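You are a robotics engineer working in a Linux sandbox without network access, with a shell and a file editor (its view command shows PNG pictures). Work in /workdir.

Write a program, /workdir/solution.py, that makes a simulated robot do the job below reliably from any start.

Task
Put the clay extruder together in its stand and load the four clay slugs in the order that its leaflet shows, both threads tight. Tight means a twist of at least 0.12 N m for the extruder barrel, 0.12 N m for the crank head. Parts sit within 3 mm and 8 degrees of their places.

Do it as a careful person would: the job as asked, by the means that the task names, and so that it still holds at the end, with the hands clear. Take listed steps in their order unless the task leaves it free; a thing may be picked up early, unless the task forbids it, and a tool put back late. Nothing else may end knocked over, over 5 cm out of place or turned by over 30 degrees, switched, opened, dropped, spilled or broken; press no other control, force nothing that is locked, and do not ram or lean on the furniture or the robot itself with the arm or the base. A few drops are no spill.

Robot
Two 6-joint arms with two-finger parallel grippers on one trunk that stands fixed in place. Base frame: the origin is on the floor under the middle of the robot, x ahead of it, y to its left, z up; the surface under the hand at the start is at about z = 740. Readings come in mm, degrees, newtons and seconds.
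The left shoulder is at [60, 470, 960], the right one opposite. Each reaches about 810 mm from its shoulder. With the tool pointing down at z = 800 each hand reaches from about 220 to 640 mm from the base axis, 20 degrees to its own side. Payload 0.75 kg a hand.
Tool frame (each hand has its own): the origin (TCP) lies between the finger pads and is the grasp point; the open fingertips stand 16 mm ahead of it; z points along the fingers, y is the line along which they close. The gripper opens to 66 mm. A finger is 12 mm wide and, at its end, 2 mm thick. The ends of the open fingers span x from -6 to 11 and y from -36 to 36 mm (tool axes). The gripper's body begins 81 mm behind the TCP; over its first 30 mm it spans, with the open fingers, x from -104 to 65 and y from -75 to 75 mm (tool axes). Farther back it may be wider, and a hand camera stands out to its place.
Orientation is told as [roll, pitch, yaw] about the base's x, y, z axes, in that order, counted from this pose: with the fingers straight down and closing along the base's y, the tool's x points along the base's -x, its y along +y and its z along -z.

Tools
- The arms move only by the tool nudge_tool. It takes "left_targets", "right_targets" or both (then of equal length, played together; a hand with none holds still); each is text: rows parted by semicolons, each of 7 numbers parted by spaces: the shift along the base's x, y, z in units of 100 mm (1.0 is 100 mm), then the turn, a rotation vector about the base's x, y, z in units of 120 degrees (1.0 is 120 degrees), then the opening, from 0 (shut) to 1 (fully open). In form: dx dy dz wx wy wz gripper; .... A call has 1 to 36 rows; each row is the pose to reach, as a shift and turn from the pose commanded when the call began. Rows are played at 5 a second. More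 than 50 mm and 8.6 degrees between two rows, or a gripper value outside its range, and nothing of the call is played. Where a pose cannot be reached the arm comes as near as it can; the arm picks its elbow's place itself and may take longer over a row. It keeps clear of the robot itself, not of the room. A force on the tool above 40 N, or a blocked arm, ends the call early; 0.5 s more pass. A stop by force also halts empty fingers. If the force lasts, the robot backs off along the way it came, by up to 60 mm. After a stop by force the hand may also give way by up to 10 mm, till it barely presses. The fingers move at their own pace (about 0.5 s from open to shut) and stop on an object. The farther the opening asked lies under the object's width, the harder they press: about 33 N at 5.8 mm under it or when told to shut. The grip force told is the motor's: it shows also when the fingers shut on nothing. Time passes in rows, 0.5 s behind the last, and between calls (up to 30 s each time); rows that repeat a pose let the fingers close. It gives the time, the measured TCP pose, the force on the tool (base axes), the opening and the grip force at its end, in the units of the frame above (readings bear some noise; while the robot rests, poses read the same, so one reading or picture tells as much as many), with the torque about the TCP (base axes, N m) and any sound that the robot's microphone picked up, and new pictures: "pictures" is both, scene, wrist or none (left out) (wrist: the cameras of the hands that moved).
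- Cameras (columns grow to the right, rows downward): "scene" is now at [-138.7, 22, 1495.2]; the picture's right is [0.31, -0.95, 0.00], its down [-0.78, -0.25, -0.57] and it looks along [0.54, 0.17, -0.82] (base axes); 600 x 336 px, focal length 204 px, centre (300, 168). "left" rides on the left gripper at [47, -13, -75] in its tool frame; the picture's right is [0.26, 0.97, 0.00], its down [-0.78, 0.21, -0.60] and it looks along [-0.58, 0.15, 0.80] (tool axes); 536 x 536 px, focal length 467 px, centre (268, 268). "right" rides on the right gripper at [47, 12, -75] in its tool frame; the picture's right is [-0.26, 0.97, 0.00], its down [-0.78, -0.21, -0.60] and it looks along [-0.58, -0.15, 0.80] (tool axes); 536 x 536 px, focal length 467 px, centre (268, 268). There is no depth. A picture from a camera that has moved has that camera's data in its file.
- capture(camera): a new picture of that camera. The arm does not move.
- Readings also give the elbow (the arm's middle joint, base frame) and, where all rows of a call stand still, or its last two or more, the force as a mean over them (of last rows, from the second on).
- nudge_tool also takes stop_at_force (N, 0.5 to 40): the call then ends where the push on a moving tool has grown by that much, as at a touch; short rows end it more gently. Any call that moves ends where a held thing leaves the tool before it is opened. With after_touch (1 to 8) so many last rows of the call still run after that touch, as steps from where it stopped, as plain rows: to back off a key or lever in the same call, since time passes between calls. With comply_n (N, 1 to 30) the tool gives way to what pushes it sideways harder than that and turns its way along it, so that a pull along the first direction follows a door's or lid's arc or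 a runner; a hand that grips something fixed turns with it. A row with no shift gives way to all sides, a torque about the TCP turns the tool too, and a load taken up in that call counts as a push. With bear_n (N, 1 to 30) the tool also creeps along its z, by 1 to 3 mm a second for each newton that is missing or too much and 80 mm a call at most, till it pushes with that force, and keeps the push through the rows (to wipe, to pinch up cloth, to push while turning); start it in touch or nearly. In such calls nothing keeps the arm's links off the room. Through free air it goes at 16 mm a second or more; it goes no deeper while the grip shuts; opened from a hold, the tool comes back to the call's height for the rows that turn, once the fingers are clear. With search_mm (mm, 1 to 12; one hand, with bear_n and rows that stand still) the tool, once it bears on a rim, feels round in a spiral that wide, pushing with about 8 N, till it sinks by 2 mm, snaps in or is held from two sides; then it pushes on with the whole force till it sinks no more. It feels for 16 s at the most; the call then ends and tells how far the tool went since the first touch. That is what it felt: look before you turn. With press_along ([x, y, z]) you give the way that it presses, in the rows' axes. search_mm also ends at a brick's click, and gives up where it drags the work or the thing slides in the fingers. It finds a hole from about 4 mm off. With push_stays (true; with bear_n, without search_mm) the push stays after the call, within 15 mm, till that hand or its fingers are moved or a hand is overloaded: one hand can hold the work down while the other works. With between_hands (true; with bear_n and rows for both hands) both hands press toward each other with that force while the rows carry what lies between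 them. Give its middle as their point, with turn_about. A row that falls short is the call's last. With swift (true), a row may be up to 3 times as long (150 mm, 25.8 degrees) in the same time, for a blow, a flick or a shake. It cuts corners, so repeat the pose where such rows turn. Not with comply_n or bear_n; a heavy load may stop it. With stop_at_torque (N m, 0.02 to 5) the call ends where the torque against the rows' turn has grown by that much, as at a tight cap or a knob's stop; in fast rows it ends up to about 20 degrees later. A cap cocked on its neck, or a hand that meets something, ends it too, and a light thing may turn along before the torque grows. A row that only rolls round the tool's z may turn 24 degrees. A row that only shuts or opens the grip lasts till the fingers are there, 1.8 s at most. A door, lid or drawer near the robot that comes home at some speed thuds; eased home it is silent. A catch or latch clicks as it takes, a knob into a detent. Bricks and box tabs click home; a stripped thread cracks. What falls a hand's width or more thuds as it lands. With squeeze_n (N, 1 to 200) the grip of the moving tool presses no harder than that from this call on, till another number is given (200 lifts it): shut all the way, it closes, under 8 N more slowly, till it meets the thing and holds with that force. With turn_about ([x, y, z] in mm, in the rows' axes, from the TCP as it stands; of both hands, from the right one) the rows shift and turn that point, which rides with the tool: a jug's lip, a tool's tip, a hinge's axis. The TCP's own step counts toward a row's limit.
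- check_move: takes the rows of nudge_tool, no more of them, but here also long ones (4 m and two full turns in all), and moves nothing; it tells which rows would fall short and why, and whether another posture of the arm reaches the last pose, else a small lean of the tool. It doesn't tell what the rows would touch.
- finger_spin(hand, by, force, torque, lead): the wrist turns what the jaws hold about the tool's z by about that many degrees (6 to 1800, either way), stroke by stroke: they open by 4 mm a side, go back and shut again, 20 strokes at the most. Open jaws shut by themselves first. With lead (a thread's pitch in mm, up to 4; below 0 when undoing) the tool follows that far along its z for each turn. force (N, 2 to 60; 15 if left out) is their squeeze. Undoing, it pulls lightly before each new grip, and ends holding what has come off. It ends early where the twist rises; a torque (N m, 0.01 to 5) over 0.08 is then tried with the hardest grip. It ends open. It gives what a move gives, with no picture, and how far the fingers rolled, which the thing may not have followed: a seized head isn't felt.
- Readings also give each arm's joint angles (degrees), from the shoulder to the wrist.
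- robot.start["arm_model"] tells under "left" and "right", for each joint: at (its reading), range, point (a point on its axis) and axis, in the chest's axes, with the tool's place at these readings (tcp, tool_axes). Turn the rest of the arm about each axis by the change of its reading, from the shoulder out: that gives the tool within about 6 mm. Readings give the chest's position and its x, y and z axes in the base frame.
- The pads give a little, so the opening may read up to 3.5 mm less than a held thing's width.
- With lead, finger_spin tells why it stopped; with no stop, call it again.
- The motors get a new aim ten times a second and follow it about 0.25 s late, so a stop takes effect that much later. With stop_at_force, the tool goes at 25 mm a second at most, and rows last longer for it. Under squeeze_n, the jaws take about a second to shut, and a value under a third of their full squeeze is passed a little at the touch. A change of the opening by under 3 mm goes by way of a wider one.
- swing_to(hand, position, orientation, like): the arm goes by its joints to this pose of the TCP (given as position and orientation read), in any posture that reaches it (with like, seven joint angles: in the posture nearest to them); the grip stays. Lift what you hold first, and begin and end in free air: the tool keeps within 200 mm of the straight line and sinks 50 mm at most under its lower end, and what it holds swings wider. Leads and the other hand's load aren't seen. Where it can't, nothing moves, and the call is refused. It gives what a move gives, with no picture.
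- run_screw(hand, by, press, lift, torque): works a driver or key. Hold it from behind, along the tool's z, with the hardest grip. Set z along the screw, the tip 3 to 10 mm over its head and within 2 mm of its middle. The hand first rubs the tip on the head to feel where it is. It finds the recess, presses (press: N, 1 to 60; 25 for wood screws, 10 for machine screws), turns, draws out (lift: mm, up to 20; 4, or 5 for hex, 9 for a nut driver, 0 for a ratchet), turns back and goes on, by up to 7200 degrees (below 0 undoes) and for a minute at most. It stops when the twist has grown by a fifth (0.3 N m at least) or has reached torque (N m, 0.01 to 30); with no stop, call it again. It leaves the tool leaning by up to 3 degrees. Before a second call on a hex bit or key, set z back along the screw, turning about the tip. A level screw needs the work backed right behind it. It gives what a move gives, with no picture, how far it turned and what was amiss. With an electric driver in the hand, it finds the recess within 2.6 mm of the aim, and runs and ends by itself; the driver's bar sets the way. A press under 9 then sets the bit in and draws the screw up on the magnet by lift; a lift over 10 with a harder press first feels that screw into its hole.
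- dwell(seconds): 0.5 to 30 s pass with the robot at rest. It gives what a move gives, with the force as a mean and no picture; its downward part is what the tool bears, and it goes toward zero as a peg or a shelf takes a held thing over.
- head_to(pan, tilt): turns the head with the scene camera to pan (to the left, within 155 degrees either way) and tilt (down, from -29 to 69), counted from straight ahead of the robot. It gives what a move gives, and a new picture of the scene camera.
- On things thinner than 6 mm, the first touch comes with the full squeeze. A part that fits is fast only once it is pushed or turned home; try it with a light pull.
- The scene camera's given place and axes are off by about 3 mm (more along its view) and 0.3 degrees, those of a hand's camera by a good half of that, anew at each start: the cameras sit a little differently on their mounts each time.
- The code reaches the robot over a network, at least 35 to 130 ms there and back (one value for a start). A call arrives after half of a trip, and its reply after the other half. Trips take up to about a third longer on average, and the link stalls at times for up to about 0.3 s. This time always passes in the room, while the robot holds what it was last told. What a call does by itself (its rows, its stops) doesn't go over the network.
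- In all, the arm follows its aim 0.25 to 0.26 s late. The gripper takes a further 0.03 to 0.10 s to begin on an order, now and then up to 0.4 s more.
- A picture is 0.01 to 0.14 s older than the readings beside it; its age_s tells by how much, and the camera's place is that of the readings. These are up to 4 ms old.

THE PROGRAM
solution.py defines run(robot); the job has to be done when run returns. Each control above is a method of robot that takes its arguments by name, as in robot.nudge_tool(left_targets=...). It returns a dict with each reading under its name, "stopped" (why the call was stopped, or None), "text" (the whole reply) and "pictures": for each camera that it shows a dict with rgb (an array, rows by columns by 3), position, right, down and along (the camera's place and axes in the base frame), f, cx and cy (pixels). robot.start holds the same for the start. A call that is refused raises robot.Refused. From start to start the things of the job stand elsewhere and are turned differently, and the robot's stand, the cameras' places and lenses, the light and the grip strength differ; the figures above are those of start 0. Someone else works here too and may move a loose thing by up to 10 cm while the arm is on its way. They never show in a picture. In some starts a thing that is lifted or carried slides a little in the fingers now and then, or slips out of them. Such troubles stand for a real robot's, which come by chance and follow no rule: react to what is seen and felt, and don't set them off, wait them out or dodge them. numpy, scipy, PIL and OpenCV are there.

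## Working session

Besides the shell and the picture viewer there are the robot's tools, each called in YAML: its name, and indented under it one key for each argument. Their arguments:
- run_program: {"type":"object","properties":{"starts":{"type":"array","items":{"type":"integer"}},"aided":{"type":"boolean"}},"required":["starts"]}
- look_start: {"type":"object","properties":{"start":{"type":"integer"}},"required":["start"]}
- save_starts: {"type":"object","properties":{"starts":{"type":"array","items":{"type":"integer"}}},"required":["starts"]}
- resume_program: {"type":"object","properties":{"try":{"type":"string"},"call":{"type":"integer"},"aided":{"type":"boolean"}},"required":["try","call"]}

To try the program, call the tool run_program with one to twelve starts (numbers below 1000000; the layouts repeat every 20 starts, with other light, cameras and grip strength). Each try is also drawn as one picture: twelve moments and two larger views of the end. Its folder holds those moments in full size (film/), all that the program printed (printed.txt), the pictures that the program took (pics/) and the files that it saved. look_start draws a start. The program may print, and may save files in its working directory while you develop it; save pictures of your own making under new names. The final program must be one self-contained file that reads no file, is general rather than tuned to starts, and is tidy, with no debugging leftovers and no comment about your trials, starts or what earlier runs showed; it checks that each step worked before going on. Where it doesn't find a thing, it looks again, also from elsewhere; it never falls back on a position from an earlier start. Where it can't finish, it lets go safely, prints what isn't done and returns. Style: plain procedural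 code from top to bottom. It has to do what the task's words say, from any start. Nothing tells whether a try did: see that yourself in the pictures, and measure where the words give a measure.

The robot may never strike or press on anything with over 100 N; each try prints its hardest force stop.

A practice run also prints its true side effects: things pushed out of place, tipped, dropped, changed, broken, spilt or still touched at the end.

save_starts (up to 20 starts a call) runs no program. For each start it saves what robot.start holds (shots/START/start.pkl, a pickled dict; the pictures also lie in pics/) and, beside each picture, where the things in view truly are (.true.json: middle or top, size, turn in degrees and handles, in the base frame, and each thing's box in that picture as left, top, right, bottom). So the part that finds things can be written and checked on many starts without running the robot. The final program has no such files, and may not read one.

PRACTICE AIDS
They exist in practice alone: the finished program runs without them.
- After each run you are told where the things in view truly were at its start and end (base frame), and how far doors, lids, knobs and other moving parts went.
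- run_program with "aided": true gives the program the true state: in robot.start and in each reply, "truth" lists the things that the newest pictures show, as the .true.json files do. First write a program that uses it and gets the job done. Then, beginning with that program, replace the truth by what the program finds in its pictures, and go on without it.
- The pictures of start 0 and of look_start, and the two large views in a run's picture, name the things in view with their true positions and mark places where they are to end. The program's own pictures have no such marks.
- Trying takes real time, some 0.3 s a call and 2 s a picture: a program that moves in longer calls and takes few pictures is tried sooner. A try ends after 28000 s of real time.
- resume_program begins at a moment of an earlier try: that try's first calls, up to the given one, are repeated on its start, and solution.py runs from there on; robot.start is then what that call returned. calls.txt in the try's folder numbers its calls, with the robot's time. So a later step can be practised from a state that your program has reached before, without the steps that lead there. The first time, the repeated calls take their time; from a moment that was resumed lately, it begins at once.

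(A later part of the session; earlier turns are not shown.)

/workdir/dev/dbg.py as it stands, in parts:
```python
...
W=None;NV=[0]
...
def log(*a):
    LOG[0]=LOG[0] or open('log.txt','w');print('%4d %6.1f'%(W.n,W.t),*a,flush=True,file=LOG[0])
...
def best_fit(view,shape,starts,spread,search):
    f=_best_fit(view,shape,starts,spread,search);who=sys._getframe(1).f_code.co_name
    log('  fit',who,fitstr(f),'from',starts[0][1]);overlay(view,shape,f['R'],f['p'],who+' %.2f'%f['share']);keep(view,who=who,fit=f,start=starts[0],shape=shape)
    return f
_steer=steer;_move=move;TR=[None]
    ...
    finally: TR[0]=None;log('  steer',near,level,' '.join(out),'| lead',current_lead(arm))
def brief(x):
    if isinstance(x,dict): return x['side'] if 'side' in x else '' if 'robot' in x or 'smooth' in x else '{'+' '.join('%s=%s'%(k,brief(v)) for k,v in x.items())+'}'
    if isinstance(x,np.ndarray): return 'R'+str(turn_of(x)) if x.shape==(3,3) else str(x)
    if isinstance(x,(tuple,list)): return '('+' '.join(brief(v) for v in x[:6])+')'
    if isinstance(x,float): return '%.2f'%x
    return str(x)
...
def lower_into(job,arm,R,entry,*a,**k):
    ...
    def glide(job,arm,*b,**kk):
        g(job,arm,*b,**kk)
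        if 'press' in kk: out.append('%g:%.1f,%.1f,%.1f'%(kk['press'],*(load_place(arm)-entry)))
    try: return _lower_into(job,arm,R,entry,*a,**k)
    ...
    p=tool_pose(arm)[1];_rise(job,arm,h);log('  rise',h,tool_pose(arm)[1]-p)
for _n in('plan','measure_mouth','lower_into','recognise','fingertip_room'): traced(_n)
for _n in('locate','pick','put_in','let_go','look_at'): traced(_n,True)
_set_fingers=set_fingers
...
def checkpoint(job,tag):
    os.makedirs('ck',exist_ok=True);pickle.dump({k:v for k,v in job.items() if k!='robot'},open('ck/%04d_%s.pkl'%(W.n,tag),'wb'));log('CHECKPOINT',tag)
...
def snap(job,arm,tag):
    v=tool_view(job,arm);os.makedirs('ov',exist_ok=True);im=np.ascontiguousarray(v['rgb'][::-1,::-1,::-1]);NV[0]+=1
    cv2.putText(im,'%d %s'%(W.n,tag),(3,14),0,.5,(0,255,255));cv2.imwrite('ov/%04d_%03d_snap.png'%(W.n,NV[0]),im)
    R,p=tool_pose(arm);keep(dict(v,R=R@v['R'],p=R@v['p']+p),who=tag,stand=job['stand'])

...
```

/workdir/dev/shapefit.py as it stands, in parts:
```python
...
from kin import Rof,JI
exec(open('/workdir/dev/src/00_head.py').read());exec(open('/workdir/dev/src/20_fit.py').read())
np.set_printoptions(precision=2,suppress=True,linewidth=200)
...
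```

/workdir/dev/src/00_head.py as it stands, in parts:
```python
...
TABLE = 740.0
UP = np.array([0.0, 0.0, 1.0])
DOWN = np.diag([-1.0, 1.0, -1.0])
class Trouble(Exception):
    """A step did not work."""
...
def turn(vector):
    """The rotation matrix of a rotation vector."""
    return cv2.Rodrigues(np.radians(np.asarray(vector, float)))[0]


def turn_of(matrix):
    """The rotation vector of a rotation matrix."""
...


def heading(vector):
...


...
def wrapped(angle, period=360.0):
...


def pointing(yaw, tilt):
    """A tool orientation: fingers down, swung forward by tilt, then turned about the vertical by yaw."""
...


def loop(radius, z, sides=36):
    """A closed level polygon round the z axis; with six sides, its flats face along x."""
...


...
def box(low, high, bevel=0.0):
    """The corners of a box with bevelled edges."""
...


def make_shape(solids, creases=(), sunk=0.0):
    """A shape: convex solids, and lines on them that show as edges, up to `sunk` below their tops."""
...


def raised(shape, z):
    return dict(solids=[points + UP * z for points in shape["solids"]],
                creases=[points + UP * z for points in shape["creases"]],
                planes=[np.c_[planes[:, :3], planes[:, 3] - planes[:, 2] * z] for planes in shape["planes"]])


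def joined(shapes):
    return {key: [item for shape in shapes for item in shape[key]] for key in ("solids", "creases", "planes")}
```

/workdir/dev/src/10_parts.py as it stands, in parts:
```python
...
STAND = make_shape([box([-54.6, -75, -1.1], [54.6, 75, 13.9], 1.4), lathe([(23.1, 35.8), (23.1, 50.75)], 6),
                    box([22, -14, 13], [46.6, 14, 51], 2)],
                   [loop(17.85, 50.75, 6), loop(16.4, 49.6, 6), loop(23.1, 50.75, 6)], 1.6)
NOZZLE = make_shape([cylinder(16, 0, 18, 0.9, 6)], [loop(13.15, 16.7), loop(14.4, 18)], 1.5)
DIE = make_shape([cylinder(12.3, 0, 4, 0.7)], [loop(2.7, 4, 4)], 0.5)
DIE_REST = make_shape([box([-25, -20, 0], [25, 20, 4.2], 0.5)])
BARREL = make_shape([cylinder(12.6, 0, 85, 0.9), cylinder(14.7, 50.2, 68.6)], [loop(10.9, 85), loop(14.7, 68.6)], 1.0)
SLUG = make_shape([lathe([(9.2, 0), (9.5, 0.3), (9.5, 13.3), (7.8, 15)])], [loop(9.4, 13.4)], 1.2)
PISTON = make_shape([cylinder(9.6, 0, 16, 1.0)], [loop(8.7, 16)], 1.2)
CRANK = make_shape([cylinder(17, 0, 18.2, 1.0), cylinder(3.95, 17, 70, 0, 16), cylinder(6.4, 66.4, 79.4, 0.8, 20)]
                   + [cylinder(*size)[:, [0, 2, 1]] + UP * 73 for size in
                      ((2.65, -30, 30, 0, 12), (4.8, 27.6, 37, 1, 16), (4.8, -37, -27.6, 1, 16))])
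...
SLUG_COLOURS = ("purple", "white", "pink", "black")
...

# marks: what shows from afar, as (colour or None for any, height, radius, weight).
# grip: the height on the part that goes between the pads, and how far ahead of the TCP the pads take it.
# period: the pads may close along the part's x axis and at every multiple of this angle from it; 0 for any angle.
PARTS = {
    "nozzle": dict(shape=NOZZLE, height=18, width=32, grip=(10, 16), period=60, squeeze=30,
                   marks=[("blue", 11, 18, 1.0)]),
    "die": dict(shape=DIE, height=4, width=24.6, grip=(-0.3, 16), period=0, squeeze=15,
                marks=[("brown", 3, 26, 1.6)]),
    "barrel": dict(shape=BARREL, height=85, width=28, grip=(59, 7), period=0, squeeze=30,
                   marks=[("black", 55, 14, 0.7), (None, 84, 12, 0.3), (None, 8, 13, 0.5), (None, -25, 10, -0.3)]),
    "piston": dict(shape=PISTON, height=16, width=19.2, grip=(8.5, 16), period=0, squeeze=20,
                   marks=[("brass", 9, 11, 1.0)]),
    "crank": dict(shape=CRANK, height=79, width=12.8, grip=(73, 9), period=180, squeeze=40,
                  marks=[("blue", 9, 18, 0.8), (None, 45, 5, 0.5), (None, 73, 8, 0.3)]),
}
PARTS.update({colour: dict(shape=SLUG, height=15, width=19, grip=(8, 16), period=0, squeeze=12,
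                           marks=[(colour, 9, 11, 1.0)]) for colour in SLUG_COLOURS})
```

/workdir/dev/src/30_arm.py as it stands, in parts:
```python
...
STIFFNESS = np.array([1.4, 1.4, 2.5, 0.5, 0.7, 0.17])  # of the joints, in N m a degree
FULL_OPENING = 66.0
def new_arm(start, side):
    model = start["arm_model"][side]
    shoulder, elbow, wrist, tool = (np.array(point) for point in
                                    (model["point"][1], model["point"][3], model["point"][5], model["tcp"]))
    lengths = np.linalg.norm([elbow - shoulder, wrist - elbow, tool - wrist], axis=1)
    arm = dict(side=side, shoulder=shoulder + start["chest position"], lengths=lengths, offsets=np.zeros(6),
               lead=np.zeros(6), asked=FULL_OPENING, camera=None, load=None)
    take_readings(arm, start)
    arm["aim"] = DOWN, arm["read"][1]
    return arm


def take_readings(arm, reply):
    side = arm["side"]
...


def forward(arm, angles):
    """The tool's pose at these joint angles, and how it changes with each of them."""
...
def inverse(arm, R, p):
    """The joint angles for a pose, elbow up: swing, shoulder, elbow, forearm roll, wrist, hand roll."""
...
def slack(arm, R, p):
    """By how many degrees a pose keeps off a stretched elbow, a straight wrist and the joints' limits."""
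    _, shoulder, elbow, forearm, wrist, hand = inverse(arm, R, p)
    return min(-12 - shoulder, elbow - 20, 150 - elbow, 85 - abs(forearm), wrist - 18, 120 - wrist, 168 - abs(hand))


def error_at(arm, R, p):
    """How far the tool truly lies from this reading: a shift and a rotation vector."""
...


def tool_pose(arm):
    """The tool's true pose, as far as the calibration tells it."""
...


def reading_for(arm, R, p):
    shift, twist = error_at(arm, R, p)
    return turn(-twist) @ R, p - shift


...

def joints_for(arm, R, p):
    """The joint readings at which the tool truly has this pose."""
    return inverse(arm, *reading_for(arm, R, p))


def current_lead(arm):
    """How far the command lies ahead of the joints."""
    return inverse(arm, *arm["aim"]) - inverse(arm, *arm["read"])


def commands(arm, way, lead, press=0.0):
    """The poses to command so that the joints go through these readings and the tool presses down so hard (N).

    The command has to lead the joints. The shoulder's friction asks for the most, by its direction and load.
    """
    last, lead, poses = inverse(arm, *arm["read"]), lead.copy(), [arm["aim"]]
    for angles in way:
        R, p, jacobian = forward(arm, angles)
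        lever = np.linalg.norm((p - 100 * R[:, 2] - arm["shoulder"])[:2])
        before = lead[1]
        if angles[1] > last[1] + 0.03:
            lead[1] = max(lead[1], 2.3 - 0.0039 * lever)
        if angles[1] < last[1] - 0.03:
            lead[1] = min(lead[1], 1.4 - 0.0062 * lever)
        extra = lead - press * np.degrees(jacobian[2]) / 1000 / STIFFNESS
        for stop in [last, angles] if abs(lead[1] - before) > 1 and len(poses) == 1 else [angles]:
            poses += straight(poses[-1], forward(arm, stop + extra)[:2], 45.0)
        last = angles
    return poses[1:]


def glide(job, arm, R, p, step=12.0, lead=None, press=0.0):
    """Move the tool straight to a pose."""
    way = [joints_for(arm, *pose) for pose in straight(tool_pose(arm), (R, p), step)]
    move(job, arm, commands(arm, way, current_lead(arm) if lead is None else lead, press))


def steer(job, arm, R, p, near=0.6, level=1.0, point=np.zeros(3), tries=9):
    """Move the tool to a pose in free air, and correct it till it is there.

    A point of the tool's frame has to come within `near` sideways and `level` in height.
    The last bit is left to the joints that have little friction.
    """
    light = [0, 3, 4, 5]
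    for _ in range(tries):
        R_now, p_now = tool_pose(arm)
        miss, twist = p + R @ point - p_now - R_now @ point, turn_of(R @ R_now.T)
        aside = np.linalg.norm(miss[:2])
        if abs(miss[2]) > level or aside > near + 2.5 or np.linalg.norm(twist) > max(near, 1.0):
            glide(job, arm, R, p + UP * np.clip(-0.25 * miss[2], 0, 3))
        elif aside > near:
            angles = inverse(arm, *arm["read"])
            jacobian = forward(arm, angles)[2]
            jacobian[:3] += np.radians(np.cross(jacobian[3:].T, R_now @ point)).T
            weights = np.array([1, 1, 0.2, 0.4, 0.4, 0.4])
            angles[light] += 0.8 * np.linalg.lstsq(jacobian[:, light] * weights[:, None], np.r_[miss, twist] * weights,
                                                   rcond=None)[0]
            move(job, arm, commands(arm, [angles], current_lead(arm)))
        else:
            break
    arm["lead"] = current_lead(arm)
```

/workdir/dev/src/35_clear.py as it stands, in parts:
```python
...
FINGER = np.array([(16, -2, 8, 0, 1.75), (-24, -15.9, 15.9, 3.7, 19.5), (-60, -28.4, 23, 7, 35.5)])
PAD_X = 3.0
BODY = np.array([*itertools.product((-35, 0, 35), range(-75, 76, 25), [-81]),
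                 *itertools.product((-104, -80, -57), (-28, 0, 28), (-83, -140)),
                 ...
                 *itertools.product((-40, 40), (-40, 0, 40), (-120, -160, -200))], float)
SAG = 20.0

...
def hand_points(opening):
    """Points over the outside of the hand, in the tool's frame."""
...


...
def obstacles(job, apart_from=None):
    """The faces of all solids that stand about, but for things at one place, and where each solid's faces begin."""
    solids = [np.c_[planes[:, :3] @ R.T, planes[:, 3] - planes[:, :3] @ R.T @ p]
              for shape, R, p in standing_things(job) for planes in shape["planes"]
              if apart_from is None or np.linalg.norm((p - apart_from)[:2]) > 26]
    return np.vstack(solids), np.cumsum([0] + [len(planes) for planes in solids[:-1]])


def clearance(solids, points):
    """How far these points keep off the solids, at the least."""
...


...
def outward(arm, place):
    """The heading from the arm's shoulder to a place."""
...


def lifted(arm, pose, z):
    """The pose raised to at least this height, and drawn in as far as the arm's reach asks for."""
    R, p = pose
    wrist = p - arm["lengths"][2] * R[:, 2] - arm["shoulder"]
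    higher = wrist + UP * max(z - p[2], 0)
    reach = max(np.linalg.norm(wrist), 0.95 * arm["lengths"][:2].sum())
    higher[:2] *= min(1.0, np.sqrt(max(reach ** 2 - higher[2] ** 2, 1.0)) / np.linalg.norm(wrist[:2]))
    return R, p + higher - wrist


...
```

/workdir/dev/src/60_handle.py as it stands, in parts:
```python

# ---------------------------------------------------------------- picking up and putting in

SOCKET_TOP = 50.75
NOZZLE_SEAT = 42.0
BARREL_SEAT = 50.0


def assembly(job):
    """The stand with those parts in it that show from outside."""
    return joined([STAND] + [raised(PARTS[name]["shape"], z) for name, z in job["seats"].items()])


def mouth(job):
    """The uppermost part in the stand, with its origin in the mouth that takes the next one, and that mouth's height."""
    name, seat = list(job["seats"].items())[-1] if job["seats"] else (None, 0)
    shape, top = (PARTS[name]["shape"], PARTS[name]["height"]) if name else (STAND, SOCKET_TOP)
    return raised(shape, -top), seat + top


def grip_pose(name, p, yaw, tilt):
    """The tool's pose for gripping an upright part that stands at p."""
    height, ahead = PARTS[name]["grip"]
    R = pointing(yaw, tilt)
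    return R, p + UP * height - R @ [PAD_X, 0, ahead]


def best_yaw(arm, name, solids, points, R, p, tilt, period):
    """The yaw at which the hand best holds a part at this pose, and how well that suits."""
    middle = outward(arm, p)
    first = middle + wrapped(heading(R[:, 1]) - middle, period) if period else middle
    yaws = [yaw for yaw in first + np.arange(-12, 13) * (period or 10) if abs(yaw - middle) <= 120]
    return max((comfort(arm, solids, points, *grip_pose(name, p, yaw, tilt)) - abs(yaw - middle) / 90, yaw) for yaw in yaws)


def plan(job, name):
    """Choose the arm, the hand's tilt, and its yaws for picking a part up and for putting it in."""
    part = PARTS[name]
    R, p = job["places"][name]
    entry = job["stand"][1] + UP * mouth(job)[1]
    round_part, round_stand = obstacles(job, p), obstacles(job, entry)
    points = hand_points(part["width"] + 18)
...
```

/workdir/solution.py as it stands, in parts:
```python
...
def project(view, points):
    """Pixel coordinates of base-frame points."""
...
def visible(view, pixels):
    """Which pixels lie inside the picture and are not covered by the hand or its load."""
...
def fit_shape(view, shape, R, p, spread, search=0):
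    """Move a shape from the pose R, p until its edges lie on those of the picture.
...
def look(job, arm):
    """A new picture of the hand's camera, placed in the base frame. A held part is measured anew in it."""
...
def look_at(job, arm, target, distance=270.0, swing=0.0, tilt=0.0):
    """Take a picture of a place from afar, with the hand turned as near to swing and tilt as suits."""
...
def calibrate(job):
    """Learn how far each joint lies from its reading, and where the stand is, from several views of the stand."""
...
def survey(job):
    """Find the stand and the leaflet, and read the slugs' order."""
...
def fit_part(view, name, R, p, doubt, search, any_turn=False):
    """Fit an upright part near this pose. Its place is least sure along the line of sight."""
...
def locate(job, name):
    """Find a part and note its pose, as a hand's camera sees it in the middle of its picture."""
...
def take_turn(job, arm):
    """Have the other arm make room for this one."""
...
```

```bash
cd /workdir && python3 - <<'EOF'
import re
def sub(path,a,b,new):
    s=open(path).read();i=s.index(a);j=s.index(b,i) if b else len(s);open(path,'w').write(s[:i]+new+s[j:])
def rep(path,a,b):
    s=open(path).read();assert s.count(a)==1,(path,a,s.count(a));open(path,'w').write(s.replace(a,b))
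A='dev/src/30_arm.py'
rep(A,'''               lead=np.zeros(6), asked=FULL_OPENING, camera=None, load=None)
    take_readings(arm, start)
    arm["aim"] = DOWN, arm["read"][1]
    return arm''','''               trim=np.zeros(6), asked=FULL_OPENING, camera=None, load=None, aim=None)
    take_readings(arm, start)
    return arm''')
rep(A,'elbow - 20, 150','elbow - 16, 150')
sub(A,'def reading_for',None,'''def joints_for(arm, R, p):
    """The joint readings at which the tool truly has this pose."""
    shift, twist = error_at(arm, R, p)
    return inverse(arm, turn(-twist) @ R, p - shift)


def command_for(arm, angles, senses=0.0, press=0.0):
    """The pose to command for these joint readings, while the joints move in these senses (-1, 0 or 1).

    It makes up for sag, friction and the load's weight, and has the tool press down so hard (N).
    """
    R, p, jacobian = forward(arm, angles)
    lever = np.linalg.norm((p - 100 * R[:, 2] - arm["shoulder"])[:2]) / 1000
    sag = np.array([0, 3.26 * lever - 0.16, 0.33, 0, 0, 0])
    friction = np.array([0.16, 0.48 + 1.59 * lever, 0.5, 0.15, 0.27, 0.16])
    lift = (PARTS[arm["load"]["name"]]["weight"] if arm["load"] else 0.0) - press
    return forward(arm, angles - sag + senses * friction + arm["trim"] + lift * np.degrees(jacobian[2]) / 1000 / STIFFNESS)[:2]


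def take_over(job, arm):
    """Have the arm hold the pose that it has. After this its commanded pose is known exactly."""
    R, p = command_for(arm, inverse(arm, *arm["read"]))
    orientation = Rotation.from_matrix(R @ DOWN).as_euler("xyz", degrees=True)
    take_readings(arm, job["robot"].swing_to(hand=arm["side"], position=p.tolist(), orientation=orientation.tolist(),
                                             like=list(arm["reply"][arm["side"] + "_joint angles"])))
    arm["aim"] = R, p


def play(job, arm, poses, opening=None, **options):
    """Command the tool through these poses, one a row. Gives why the robot stopped, or None."""
    arm["asked"] = arm["asked"] if opening is None else min(opening, FULL_OPENING)
    for first in range(0, len(poses), 36):
        R_aim, p_aim = arm["aim"]
        rows = [[*(p - p_aim) / 100, *turn_of(R @ R_aim.T) / 120, arm["asked"] / FULL_OPENING]
                for R, p in poses[first:first + 36]]
        targets = {arm["side"] + "_targets": "; ".join(" ".join(f"{value:.6f}" for value in row) for row in rows)}
        reply = job["robot"].nudge_tool(**targets, **options)
        take_readings(arm, reply)
        if reply["stopped"] or "out of reach" in reply["text"]:
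            take_over(job, arm)
            return reply["stopped"] or "out of reach"
        arm["aim"] = poses[first + len(rows) - 1]
    return None


def move(job, arm, poses, opening=None, **options):
    """Play poses where nothing should stop the arm."""
    stopped = play(job, arm, poses, opening, **options)
    if stopped:
        raise Trouble(f"the {arm['side']} arm was stopped: {stopped}")


def spaced(pose_at, step):
    """Poses along a way from 0 to 1, eased at both ends, at most `step` mm and 8 degrees apart."""
    count = 1
    while True:
        shares = np.linspace(0, 1, count + 1)
        poses = [pose_at(share) for share in 0.4 * shares + 0.6 * shares ** 2 * (3 - 2 * shares)]
        longest = max(max(np.linalg.norm(q - p) / step, np.linalg.norm(turn_of(S @ R.T)) / 8)
                      for (R, p), (S, q) in zip(poses, poses[1:]))
        if longest <= 1:
            return poses[1:]
        count = int(count * longest) + 1


def straight(start, end, step=30.0):
    twist = turn_of(end[0] @ start[0].T)
    return spaced(lambda share: (turn(twist * share) @ start[0], start[1] + (end[1] - start[1]) * share), step)


def by_joints(arm, start, end, step=45.0):
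    first, last = inverse(arm, *start), inverse(arm, *end)
    return spaced(lambda share: forward(arm, first + (last - first) * share)[:2], step)


def commands(arm, way, press=0.0):
    """The poses to command so that the tool truly goes through those of a way, and then rests without creeping."""
    last, senses, poses = inverse(arm, *arm["read"]), np.zeros(6), [arm["aim"]]
    for pose in way:
        angles = joints_for(arm, *pose)
        moving = np.abs(angles - last) > 0.06
        senses[moving], last[moving] = np.sign(angles - last)[moving], angles[moving]
        poses += straight(poses[-1], command_for(arm, angles, senses, press), 48.0)
    return poses[1:] + poses[-1:] + straight(poses[-1], command_for(arm, angles, 0.0, press), 48.0)


def glide(job, arm, R, p, step=12.0, press=0.0):
    """Move the tool straight to a pose."""
    move(job, arm, commands(arm, straight(tool_pose(arm), (R, p), step), press))


def steer(job, arm, R, p, near=1.0, level=1.5):
    """Move the tool to a pose in free air, and correct it till it is within `near` sideways and `level` in height."""
    for _ in range(6):
        R_now, p_now = tool_pose(arm)
        miss = p - p_now
        if np.linalg.norm(miss[:2]) < near and abs(miss[2]) < level and np.linalg.norm(turn_of(R @ R_now.T)) < near:
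            return
        glide(job, arm, R, p)
        arm["trim"] = np.clip(arm["trim"] + 0.4 * (joints_for(arm, R, p) - inverse(arm, *arm["read"])), -0.7, 0.7)
''')
C='dev/src/35_clear.py'
rep(C,'SAG = 20.0','SAG = 10.0')
sub(C,'def lifted',None,'''def lifted(arm, pose, z=0.0):
    """The pose raised to at least this height, and leaned as far as the arm's reach asks for."""
    R, p = pose[0], np.append(pose[1][:2], max(pose[1][2], z))
    axis = turn(UP * outward(arm, p))[:, 1]
    for angle in range(70):
        leaned = turn(-angle * axis) @ R
        if inverse(arm, leaned, p)[2] > 16:
            break
    return leaned, p


def travel(job, arm, R, p, opening=None):
    """Go to a pose, over whatever stands in the way."""
    start, goal = tool_pose(arm), (R, p)
    solids, points = obstacles(job), hand_points(FULL_OPENING)
    if arm["load"]:
        load = arm["load"]
        points = np.vstack([points] + [solid[::5] @ load["R"].T + load["p"] for solid in PARTS[load["name"]]["shape"]["solids"]])
    ways = []
    for z in np.arange(min(start[1][2], goal[1][2]), TABLE + 330, 20):
        high_start, high_goal = lifted(arm, start, z), lifted(arm, goal, z)
        across = by_joints(arm, high_start, high_goal, 30.0 if arm["load"] else 40.0)
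        sweep = [points @ S.T + q - UP * SAG for S, q in by_joints(arm, high_start, high_goal, 20.0)]
        room = min(min(clearance(solids, swept), swept[:, 2].min() - TABLE) for swept in sweep)
        ways.append((room, straight(start, high_start, 20.0) + across + straight(high_goal, goal, 20.0)))
        if room > 20:
            break
    arm["trim"] = np.zeros(6)
    move(job, arm, commands(arm, max(ways, key=lambda way: way[0])[1]), opening)


def park(job, arm):
    """Take the hand to its own side, out of the head camera's view and the other arm's way."""
    goal = pointing(0, 0), np.array([330, arm["shoulder"][1], TABLE + 260])
    if np.linalg.norm(arm["read"][1] - goal[1]) < 60:
        return
    if job["stand"]:
        travel(job, arm, *goal)
    else:
        move(job, arm, commands(arm, by_joints(arm, arm["read"], goal, 40.0)))
''')
H='dev/src/00_head.py'
sub(H,'def raised','def joined','''def placed(shape, R, p):
    return dict(solids=[points @ R.T + p for points in shape["solids"]],
                creases=[points @ R.T + p for points in shape["creases"]],
                planes=[np.c_[planes[:, :3] @ R.T, planes[:, 3] - planes[:, :3] @ R.T @ p] for planes in shape["planes"]])


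def raised(shape, z):
    return placed(shape, np.eye(3), UP * z)


''')
rep(C,'''    solids = [np.c_[planes[:, :3] @ R.T, planes[:, 3] - planes[:, :3] @ R.T @ p]
              for shape, R, p in standing_things(job) for planes in shape["planes"]
''','''    solids = [planes for shape, R, p in standing_things(job) for planes in placed(shape, R, p)["planes"]
''')
P='dev/src/10_parts.py'
rep(P,'DIE_REST = make_shape([box([-25, -20, 0], [25, 20, 4.2], 0.5)])\n','')
sub(P,'# marks: what',None,'''# marks: what shows from afar, as (colour or None for any, height, radius, weight).
# grip: the height on the part that goes between the pads, and where that lies in the tool's frame (x, z).
# twist: the same for screwing the part in. width: its width at the grip. squeeze and weight are in N.
# period: the pads may close along the part's x axis and at every multiple of this angle from it; 0 for any angle.
# rest, seat: the height of its foot over the table when it is put in, and when it is screwed home.
PARTS = {
    "nozzle": dict(shape=NOZZLE, height=18, width=32, grip=(10, 3, 16), period=60, squeeze=30, weight=0.2, rest=42,
                   marks=[("blue", 11, 18, 1.0)]),
    "die": dict(shape=DIE, height=4, width=24.6, grip=(-0.3, 3, 16), period=0, squeeze=15, weight=0.1, rest=46,
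                marks=[("brown", 3, 26, 1.6)]),
    "barrel": dict(shape=BARREL, height=85, width=25.2, grip=(24, 3, 10), twist=(59, 0, 5), period=0, squeeze=35,
                   weight=0.4, rest=55.5, seat=50.5,
                   marks=[("black", 55, 14, 0.7), (None, 84, 12, 0.3), (None, 8, 13, 0.5), (None, -25, 10, -0.3)]),
    "piston": dict(shape=PISTON, height=16, width=19.2, grip=(8.5, 3, 16), period=0, squeeze=20, weight=0.3,
                   marks=[("brass", 9, 11, 1.0)]),
    "crank": dict(shape=CRANK, height=79, width=34, grip=(10, 3, 11), twist=(9, 0, 11), period=180, squeeze=35,
                  weight=0.5, rest=131, seat=126,
                  marks=[("blue", 9, 18, 0.8), (None, 45, 5, 0.5), (None, 73, 8, 0.3)]),
}
PARTS.update({colour: dict(shape=SLUG, height=15, width=19, grip=(8, 3, 16), period=0, squeeze=12, weight=0.1,
                           marks=[(colour, 9, 11, 1.0)]) for colour in SLUG_COLOURS})
''')
rep(C,'PAD_X = 3.0\n','')
open('dev/src/60_handle.py','w').write('''

# ---------------------------------------------------------------- picking up and putting in

SOCKET_TOP = 50.75


def assembly(job):
    """The stand with those parts in it that show from outside."""
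    return joined([STAND] + [placed(PARTS[name]["shape"], *pose) for name, pose in job["seats"].items()])


def mouth(job):
    """The uppermost part in the stand, with its origin in the mouth that takes the next one, and that mouth's height."""
    if not job["seats"]:
        return raised(STAND, -SOCKET_TOP), SOCKET_TOP
    name, (_, seat) = list(job["seats"].items())[-1]
    return raised(PARTS[name]["shape"], -PARTS[name]["height"]), seat[2] + PARTS[name]["height"]


def grip_pose(grip, p, yaw, tilt):
    """The tool's pose for gripping an upright part that stands at p."""
    R = pointing(yaw, tilt)
    return R, p + UP * grip[0] - R @ [grip[1], 0, grip[2]]


def best_yaw(arm, grip, solids, points, R, p, tilt, period):
    """The yaw at which the hand best holds a part at this pose, and how well that suits."""
    middle = outward(arm, p)
    first = middle + wrapped(heading(R[:, 1]) - middle, period) if period else middle
    yaws = [yaw for yaw in first + np.arange(-12, 13) * (period or 10) if abs(yaw - middle) <= 120]
    return max((comfort(arm, solids, points, *grip_pose(grip, p, yaw, tilt)) - abs(yaw - middle) / 90, yaw) for yaw in yaws)


def plan(job, name):
    """Choose the arm, the hand's tilt, and its yaws for picking a part up and for putting it in."""
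    part = PARTS[name]
    R, p = job["places"][name]
    entry = job["stand"][1] + UP * mouth(job)[1]
    round_part, round_stand = obstacles(job, p), obstacles(job, entry)
    points = hand_points(part["width"] + 18)
    plans = []
    for arm, tilt in itertools.product(job["arms"], range(0, 45, 4)):
        picking, pick_yaw = best_yaw(arm, part["grip"], round_part, points, R, p, tilt, part["period"])
        putting, put_yaw = best_yaw(arm, part["grip"], round_stand, points, job["stand"][0], entry + UP * 15, tilt,
                                    60 if name == "nozzle" else 0)
        plans.append((min(picking, putting) - tilt / 8, dict(arm=arm, tilt=tilt, pick_yaw=pick_yaw, put_yaw=put_yaw,
                                                             comfort=min(picking, putting))))
    return max(plans, key=lambda plan: plan[0])[1]


def set_fingers(job, arm, opening, **options):
    move(job, arm, [arm["aim"]] * 2, opening, **options)


def rise(job, arm, height):
    """Lift the tool straight up."""
    pose = tool_pose(arm)
    glide(job, arm, *lifted(arm, pose, pose[1][2] + height))


def over(arm, name, grip, R, p):
    """The pose from which the open fingers come down round a part, to the pose R, p."""
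    return lifted(arm, (R, p - R[:, 2] * (PARTS[name]["height"] - grip[0] - grip[2] + 32)))


def close_in(job, arm, name, R, p):
    """Bring the open fingers down round a part and shut them."""
    part = PARTS[name]
    arm["asked"] = min(part["width"] + 18, FULL_OPENING)
    steer(job, arm, *lifted(arm, (R, p - R[:, 2] * 8)), 2.5, 4)
    steer(job, arm, R, p, 1.1, 1.3)
    set_fingers(job, arm, 0, squeeze_n=part["squeeze"])
    if not -4.5 < arm["opening"] - part["width"] < 6:
        raise Trouble(f"the fingers did not close on the {name}")


def pick(job, arm, name, yaw, tilt):
    """Grip a part and lift it."""
    part = PARTS[name]
    R_part, p_part = job["places"][name]
    travel(job, arm, *over(arm, name, part["grip"], *grip_pose(part["grip"], p_part, yaw, tilt)), FULL_OPENING)
    fit = fit_part(look(job, arm), name, R_part, p_part, 4, 25)
    if fit["share"] < 0.5 or np.linalg.norm(fit["p"] - p_part) > 15:
        raise Trouble(f"the {name} is no longer where it was")
    job["places"][name] = fit["R"], fit["p"]
    close_in(job, arm, name, *grip_pose(part["grip"], fit["p"], yaw + heading((fit["R"] @ R_part.T)[:, 0]), tilt))
    R, p = tool_pose(arm)
    arm["load"] = dict(name=name, R=R.T @ fit["R"], p=R.T @ (fit["p"] - p) * [1, 0, 1])
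    del job["places"][name]
    rise(job, arm, 25)
    look(job, arm)


def holding_pose(arm, R, p):
    """The tool's pose that holds its load at p, upright in the frame R, with the pads closing along that frame's y."""
    load = arm["load"]
    up = load["R"][:, 2]
    sideways = np.array([0, 1, 0]) - up * up[1]
    sideways /= np.linalg.norm(sideways)
    R_tool = R @ np.array([np.cross(sideways, up), sideways, up])
    return R_tool, p - R_tool @ load["p"]


def measure_mouth(job, view):
    """The pose of the stand's uppermost mouth as this picture shows it."""
    top, height = mouth(job)
    R, p = job["stand"][0], job["stand"][1] + UP * height
    shifts = [np.zeros(3)] + [3 * sign * axis for axis in np.eye(3) for sign in (1, -1)]
    whole = best_fit(view, raised(assembly(job), -height), [(R, p + shift) for shift in shifts], [3, 3, 3, 1, 1, 1.5], 16)
    fit = fit_shape(view, top, whole["R"], whole["p"], [1, 1, 0.5, 0, 0, 1.5])
    if fit["share"] < 0.45 or fit["count"] < 20:
        raise Trouble("the extruder doesn't show as it should")
    return fit["R"], fit["p"]


def hover(job, arm, yaw):
    """Bring the load over the mouth, as little to one side as lets the camera see it, and measure both."""
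    entry = job["stand"][1] + UP * mouth(job)[1]
    rim = entry + loop(15, 0)
    choices = []
    for x, y in itertools.product(range(-30, 31, 5), repeat=2):
        R, p = holding_pose(arm, turn(UP * yaw), entry + turn(UP * yaw) @ [x, y, 16])
        seen = visible(arm["view"], project(arm["view"], (rim - p) @ R)).mean()
        choices.append((min(seen, 0.85) - np.hypot(x, y) / 70 + min(slack(arm, R, p) - 3, 0) / 10, R, p))
    _, R, p = max(choices, key=lambda choice: choice[0])
    travel(job, arm, *lifted(arm, (R, p)))
    return measure_mouth(job, look(job, arm))


def load_place(arm):
    R, p = tool_pose(arm)
    return p + R @ arm["load"]["p"]


def lower_into(job, arm, R, entry, depth, hardest=4.0):
    """Set the load into the mouth, down to this depth, pressing where it needs to. Gives how deep it got."""
    steer(job, arm, *holding_pose(arm, R, entry + R[:, 2] * 9), 2, 3)
    steer(job, arm, *holding_pose(arm, R, entry + R[:, 2] * max(3, -depth)), 0.7, 1.5)
    press = 0.0
    while press <= hardest and load_place(arm)[2] > entry[2] - depth + 0.8:
        before = load_place(arm)[2]
        glide(job, arm, *holding_pose(arm, R, entry + R[:, 2] * max(before - entry[2] - 4, -depth)), 2.0, press)
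        if before - load_place(arm)[2] < 0.7:
            press += max(0.5, press)
    return entry[2] - load_place(arm)[2]


def let_go(job, arm, name):
    """Stop pressing, open the fingers and draw the hand up, clear of what it held."""
    arm["load"] = None
    glide(job, arm, *tool_pose(arm))
    set_fingers(job, arm, FULL_OPENING, squeeze_n=200)
    rise(job, arm, PARTS[name]["height"] - PARTS[name]["grip"][0] + 25)


def fingertip_room(arm):
    """How far the load's foot sticks out under the lowest corner of the fingertips."""
    load = arm["load"]
    return min((np.array([x, 0, 16]) - load["p"]) @ load["R"][:, 2] for x in (-3, 9))


def put_in(job, arm, name, yaw):
    """Put a part into the mouth and let go of it."""
    R_mouth, entry = hover(job, arm, yaw)
    R = R_mouth @ turn(UP * (yaw - heading(R_mouth[:, 0])))
    if name == "nozzle":
        held = R_mouth.T @ holding_pose(arm, R, entry)[0] @ arm["load"]["R"]
        R = R @ turn(-UP * wrapped(heading(held[:, 0]), 60))
    threaded = "seat" in PARTS[name]
    depth = 6.0 if threaded else fingertip_room(arm) - 1.5
    if lower_into(job, arm, R, entry, depth, 1.0 if threaded else 4.0) < (2 if threaded else depth - 2):
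        raise Trouble(f"the {name} did not go in")
    yaw = heading((job["stand"][0].T @ tool_pose(arm)[0] @ arm["load"]["R"])[:, 0])
    let_go(job, arm, name)
    if threaded or name == "nozzle":
        job["seats"][name] = turn(UP * yaw * (name == "crank")), UP * PARTS[name]["rest"]
''')
open('dev/src/70_screw.py','w').write('''

# ---------------------------------------------------------------- screwing

PITCH = 1.5
BAR_PLAY = 22.0  # how far the crank's bar may be turned from the middle of the gap between the fingers


def plan_strokes(job, name):
    """Choose the arm and the least tilt that allow good strokes round the stand's axis, and their range of yaws."""
    foot = job["stand"][1] + job["seats"][name][1]
    plans = []
    for arm, tilt in itertools.product(job["arms"], range(0, 37, 4)):
        middle = outward(arm, foot)
        sweep = next((angle for angle in range(0, 155, 2) for side in (-1, 1)
                      if slack(arm, *grip_pose(PARTS[name]["twist"], foot, middle + side * angle, tilt)) < 0), 155) - 2
        enough = 95 - BAR_PLAY if name == "crank" else 60
        plans.append((min(sweep, enough) - tilt / 20 + sweep / 1000, arm, tilt, (middle - sweep, middle + sweep)))
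    return max(plans, key=lambda plan: plan[0])[1:]


def first_yaw(name, R, yaws):
    """The yaw at which the next stroke begins, with the part turned as R."""
    if name != "crank":
        return yaws[1]
    bar = yaws[1] + BAR_PLAY - (yaws[1] + BAR_PLAY - heading(R[:, 1])) % 180
    return min(yaws[1], bar if bar > yaws[0] + 60 else bar + BAR_PLAY)


def stroke(job, arm, name, angle):
    """Turn the gripped part clockwise, bearing down on it. Tells whether the thread's twist stopped the turn."""
    R, p = tool_pose(arm)
    axis = p + R @ [PARTS[name]["twist"][1], 0, PARTS[name]["twist"][2]]
    way = [(turn(-UP * turned) @ R, axis + turn(-UP * turned) @ (p - axis) - UP * PITCH * turned / 360)
           for turned in np.linspace(0, angle, int(angle / 5) + 2)]
    return play(job, arm, commands(arm, way, 3.0), stop_at_torque=0.1)


def screw(job, name):
    """Screw a part that rests on its thread home, stroke by stroke."""
    part = PARTS[name]
    arm, tilt, yaws = plan_strokes(job, name)
    take_turn(job, arm)
    R_stand, p_stand = job["stand"]
    R, foot = R_stand @ job["seats"][name][0], p_stand + job["seats"][name][1]
    for _ in range(30):
        travel(job, arm, *over(arm, name, part["twist"], *grip_pose(part["twist"], foot, first_yaw(name, R, yaws), tilt)),
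               FULL_OPENING)
        fit = fit_part(look(job, arm), name, R, foot, 3, 16, any_turn=True)
        if fit["share"] < 0.5:
            raise Trouble(f"the {name} doesn't stand in the stand as it should")
        R, foot = fit["R"], fit["p"]
        yaw = first_yaw(name, R, yaws)
        close_in(job, arm, name, *grip_pose(part["twist"], foot, yaw, tilt))
        stopped = stroke(job, arm, name, yaw - yaws[0])
        R = turn(UP * (heading(tool_pose(arm)[0][:, 1]) - 90 - yaw)) @ R
        job["seats"][name] = R_stand.T @ R, job["seats"][name][1]
        if stopped:
            proof(job, arm, name)
        let_go(job, arm, name)
        if stopped:
            job["seats"][name] = R_stand.T @ R, UP * part["seat"]
            return
    raise Trouble(f"the {name} does not get tight")
''')
EOF
python3 - <<'EOF'
s=open('/workdir/dev/dbg.py').read()
i=s.index('def steer(');j=s.index('def brief')
s=s[:i]+'''def steer(job,arm,R,p,*a,**k):
    out=[]
    def note():
        Rn,pn=tool_pose(arm);m=p-pn;out.append('%.1f,%.1f,%.1f/%.1f'%(*m,np.linalg.norm(turn_of(R@Rn.T))))
    note();TR[0]=note
    try: return _steer(job,arm,R,p,*a,**k)
    finally: TR[0]=None;log('  steer',*a,' '.join(out),'| lead',arm['trim'])
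_travel=travel
def travel(job,arm,R,p,*a,**k):
    t=W.t;_travel(job,arm,R,p,*a,**k);log('  travel',arm['side'],'%.0fs'%(W.t-t),'miss',p-tool_pose(arm)[1])
def state(arm,tag):
    r=arm['reply'];s=arm['side'];R,p=tool_pose(arm)
    log(' ',tag,'tcp',p,'yaw %.1f'%(heading(R[:,1])-90),'F',np.array(r[s+'_force']),'T',r[s+'_torque'][2],'op',arm['opening'])
_stroke=stroke
def stroke(job,arm,name,angle,*a,**k):
    state(arm,'grip');r=_stroke(job,arm,name,angle,*a,**k);state(arm,'stroke %.0f'%angle);return r
'''+s[j:]
s=s.replace("if 'press' in kk: out.append('%g:%.1f,%.1f,%.1f'%(kk['press'],","if len(b)>3: out.append('%g:%.1f,%.1f,%.1f'%(b[3],")
s=s.replace("'recognise','fingertip_room')","'recognise','fingertip_room','plan_strokes')").replace("'let_go','look_at')","'look_at','screw')")
open('/workdir/dev/dbg.py','w').write(s)
EOF
cat > dev/e1.py <<'EOF'
def proof(job,arm,name):
    play(job,arm,[arm['aim']]*4);state(arm,'still')
    for k in range(2):
        R,p=tool_pose(arm)
        axis = p + R @ [PARTS[name]["twist"][1], 0, PARTS[name]["twist"][2]]
        c=commands(arm,[(turn(-UP*a)@R,axis+turn(-UP*a)@(p-axis)) for a in(1,2,3)],3.)
        play(job,arm,c[:-1]+c[-2:-1]*3);state(arm,'proof')
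@guarded
def run(robot):
    job=dict(robot=robot,arms=[new_arm(robot.start,s) for s in('left','right')],stand=None,places={},seats={},clutter=[])
    for arm in job['arms']: take_over(job,arm)
    survey(job);log('stand',brief(job['stand']),job['order'])
    calibrate(job);log('stand',brief(job['stand']),[a['offsets'] for a in job['arms']],[brief(a['camera']) for a in job['arms']])
    checkpoint(job,'calibrated')
    for name in('crank','barrel'): locate(job,name)
    for name in('nozzle','die','barrel',*job['order'],'piston','crank'):
        checkpoint(job,name)
        locate(job,name);c=plan(job,name);arm=take_turn(job,c['arm'])
        pick(job,arm,name,c['pick_yaw'],c['tilt'])
        put_in(job,arm,name,c['put_yaw']);snap(job,arm,'after')
        if 'seat' in PARTS[name]:
            checkpoint(job,name+'_in');screw(job,name)
        if name in('barrel','piston','crank'):
            look_at(job,arm,job['stand'][1]+UP*100,230,0,16);snap(job,arm,'side')
    for arm in job['arms']: park(job,arm)
EOF
python3 dev/build.py dev/dbg.py dev/e1.py && python3 -m pyflakes solution.py 2>/dev/null | head; grep -n "PAD_X\|reading_for\|current_lead\|\"lead\"" solution.py
```

```text
1265 lines
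```

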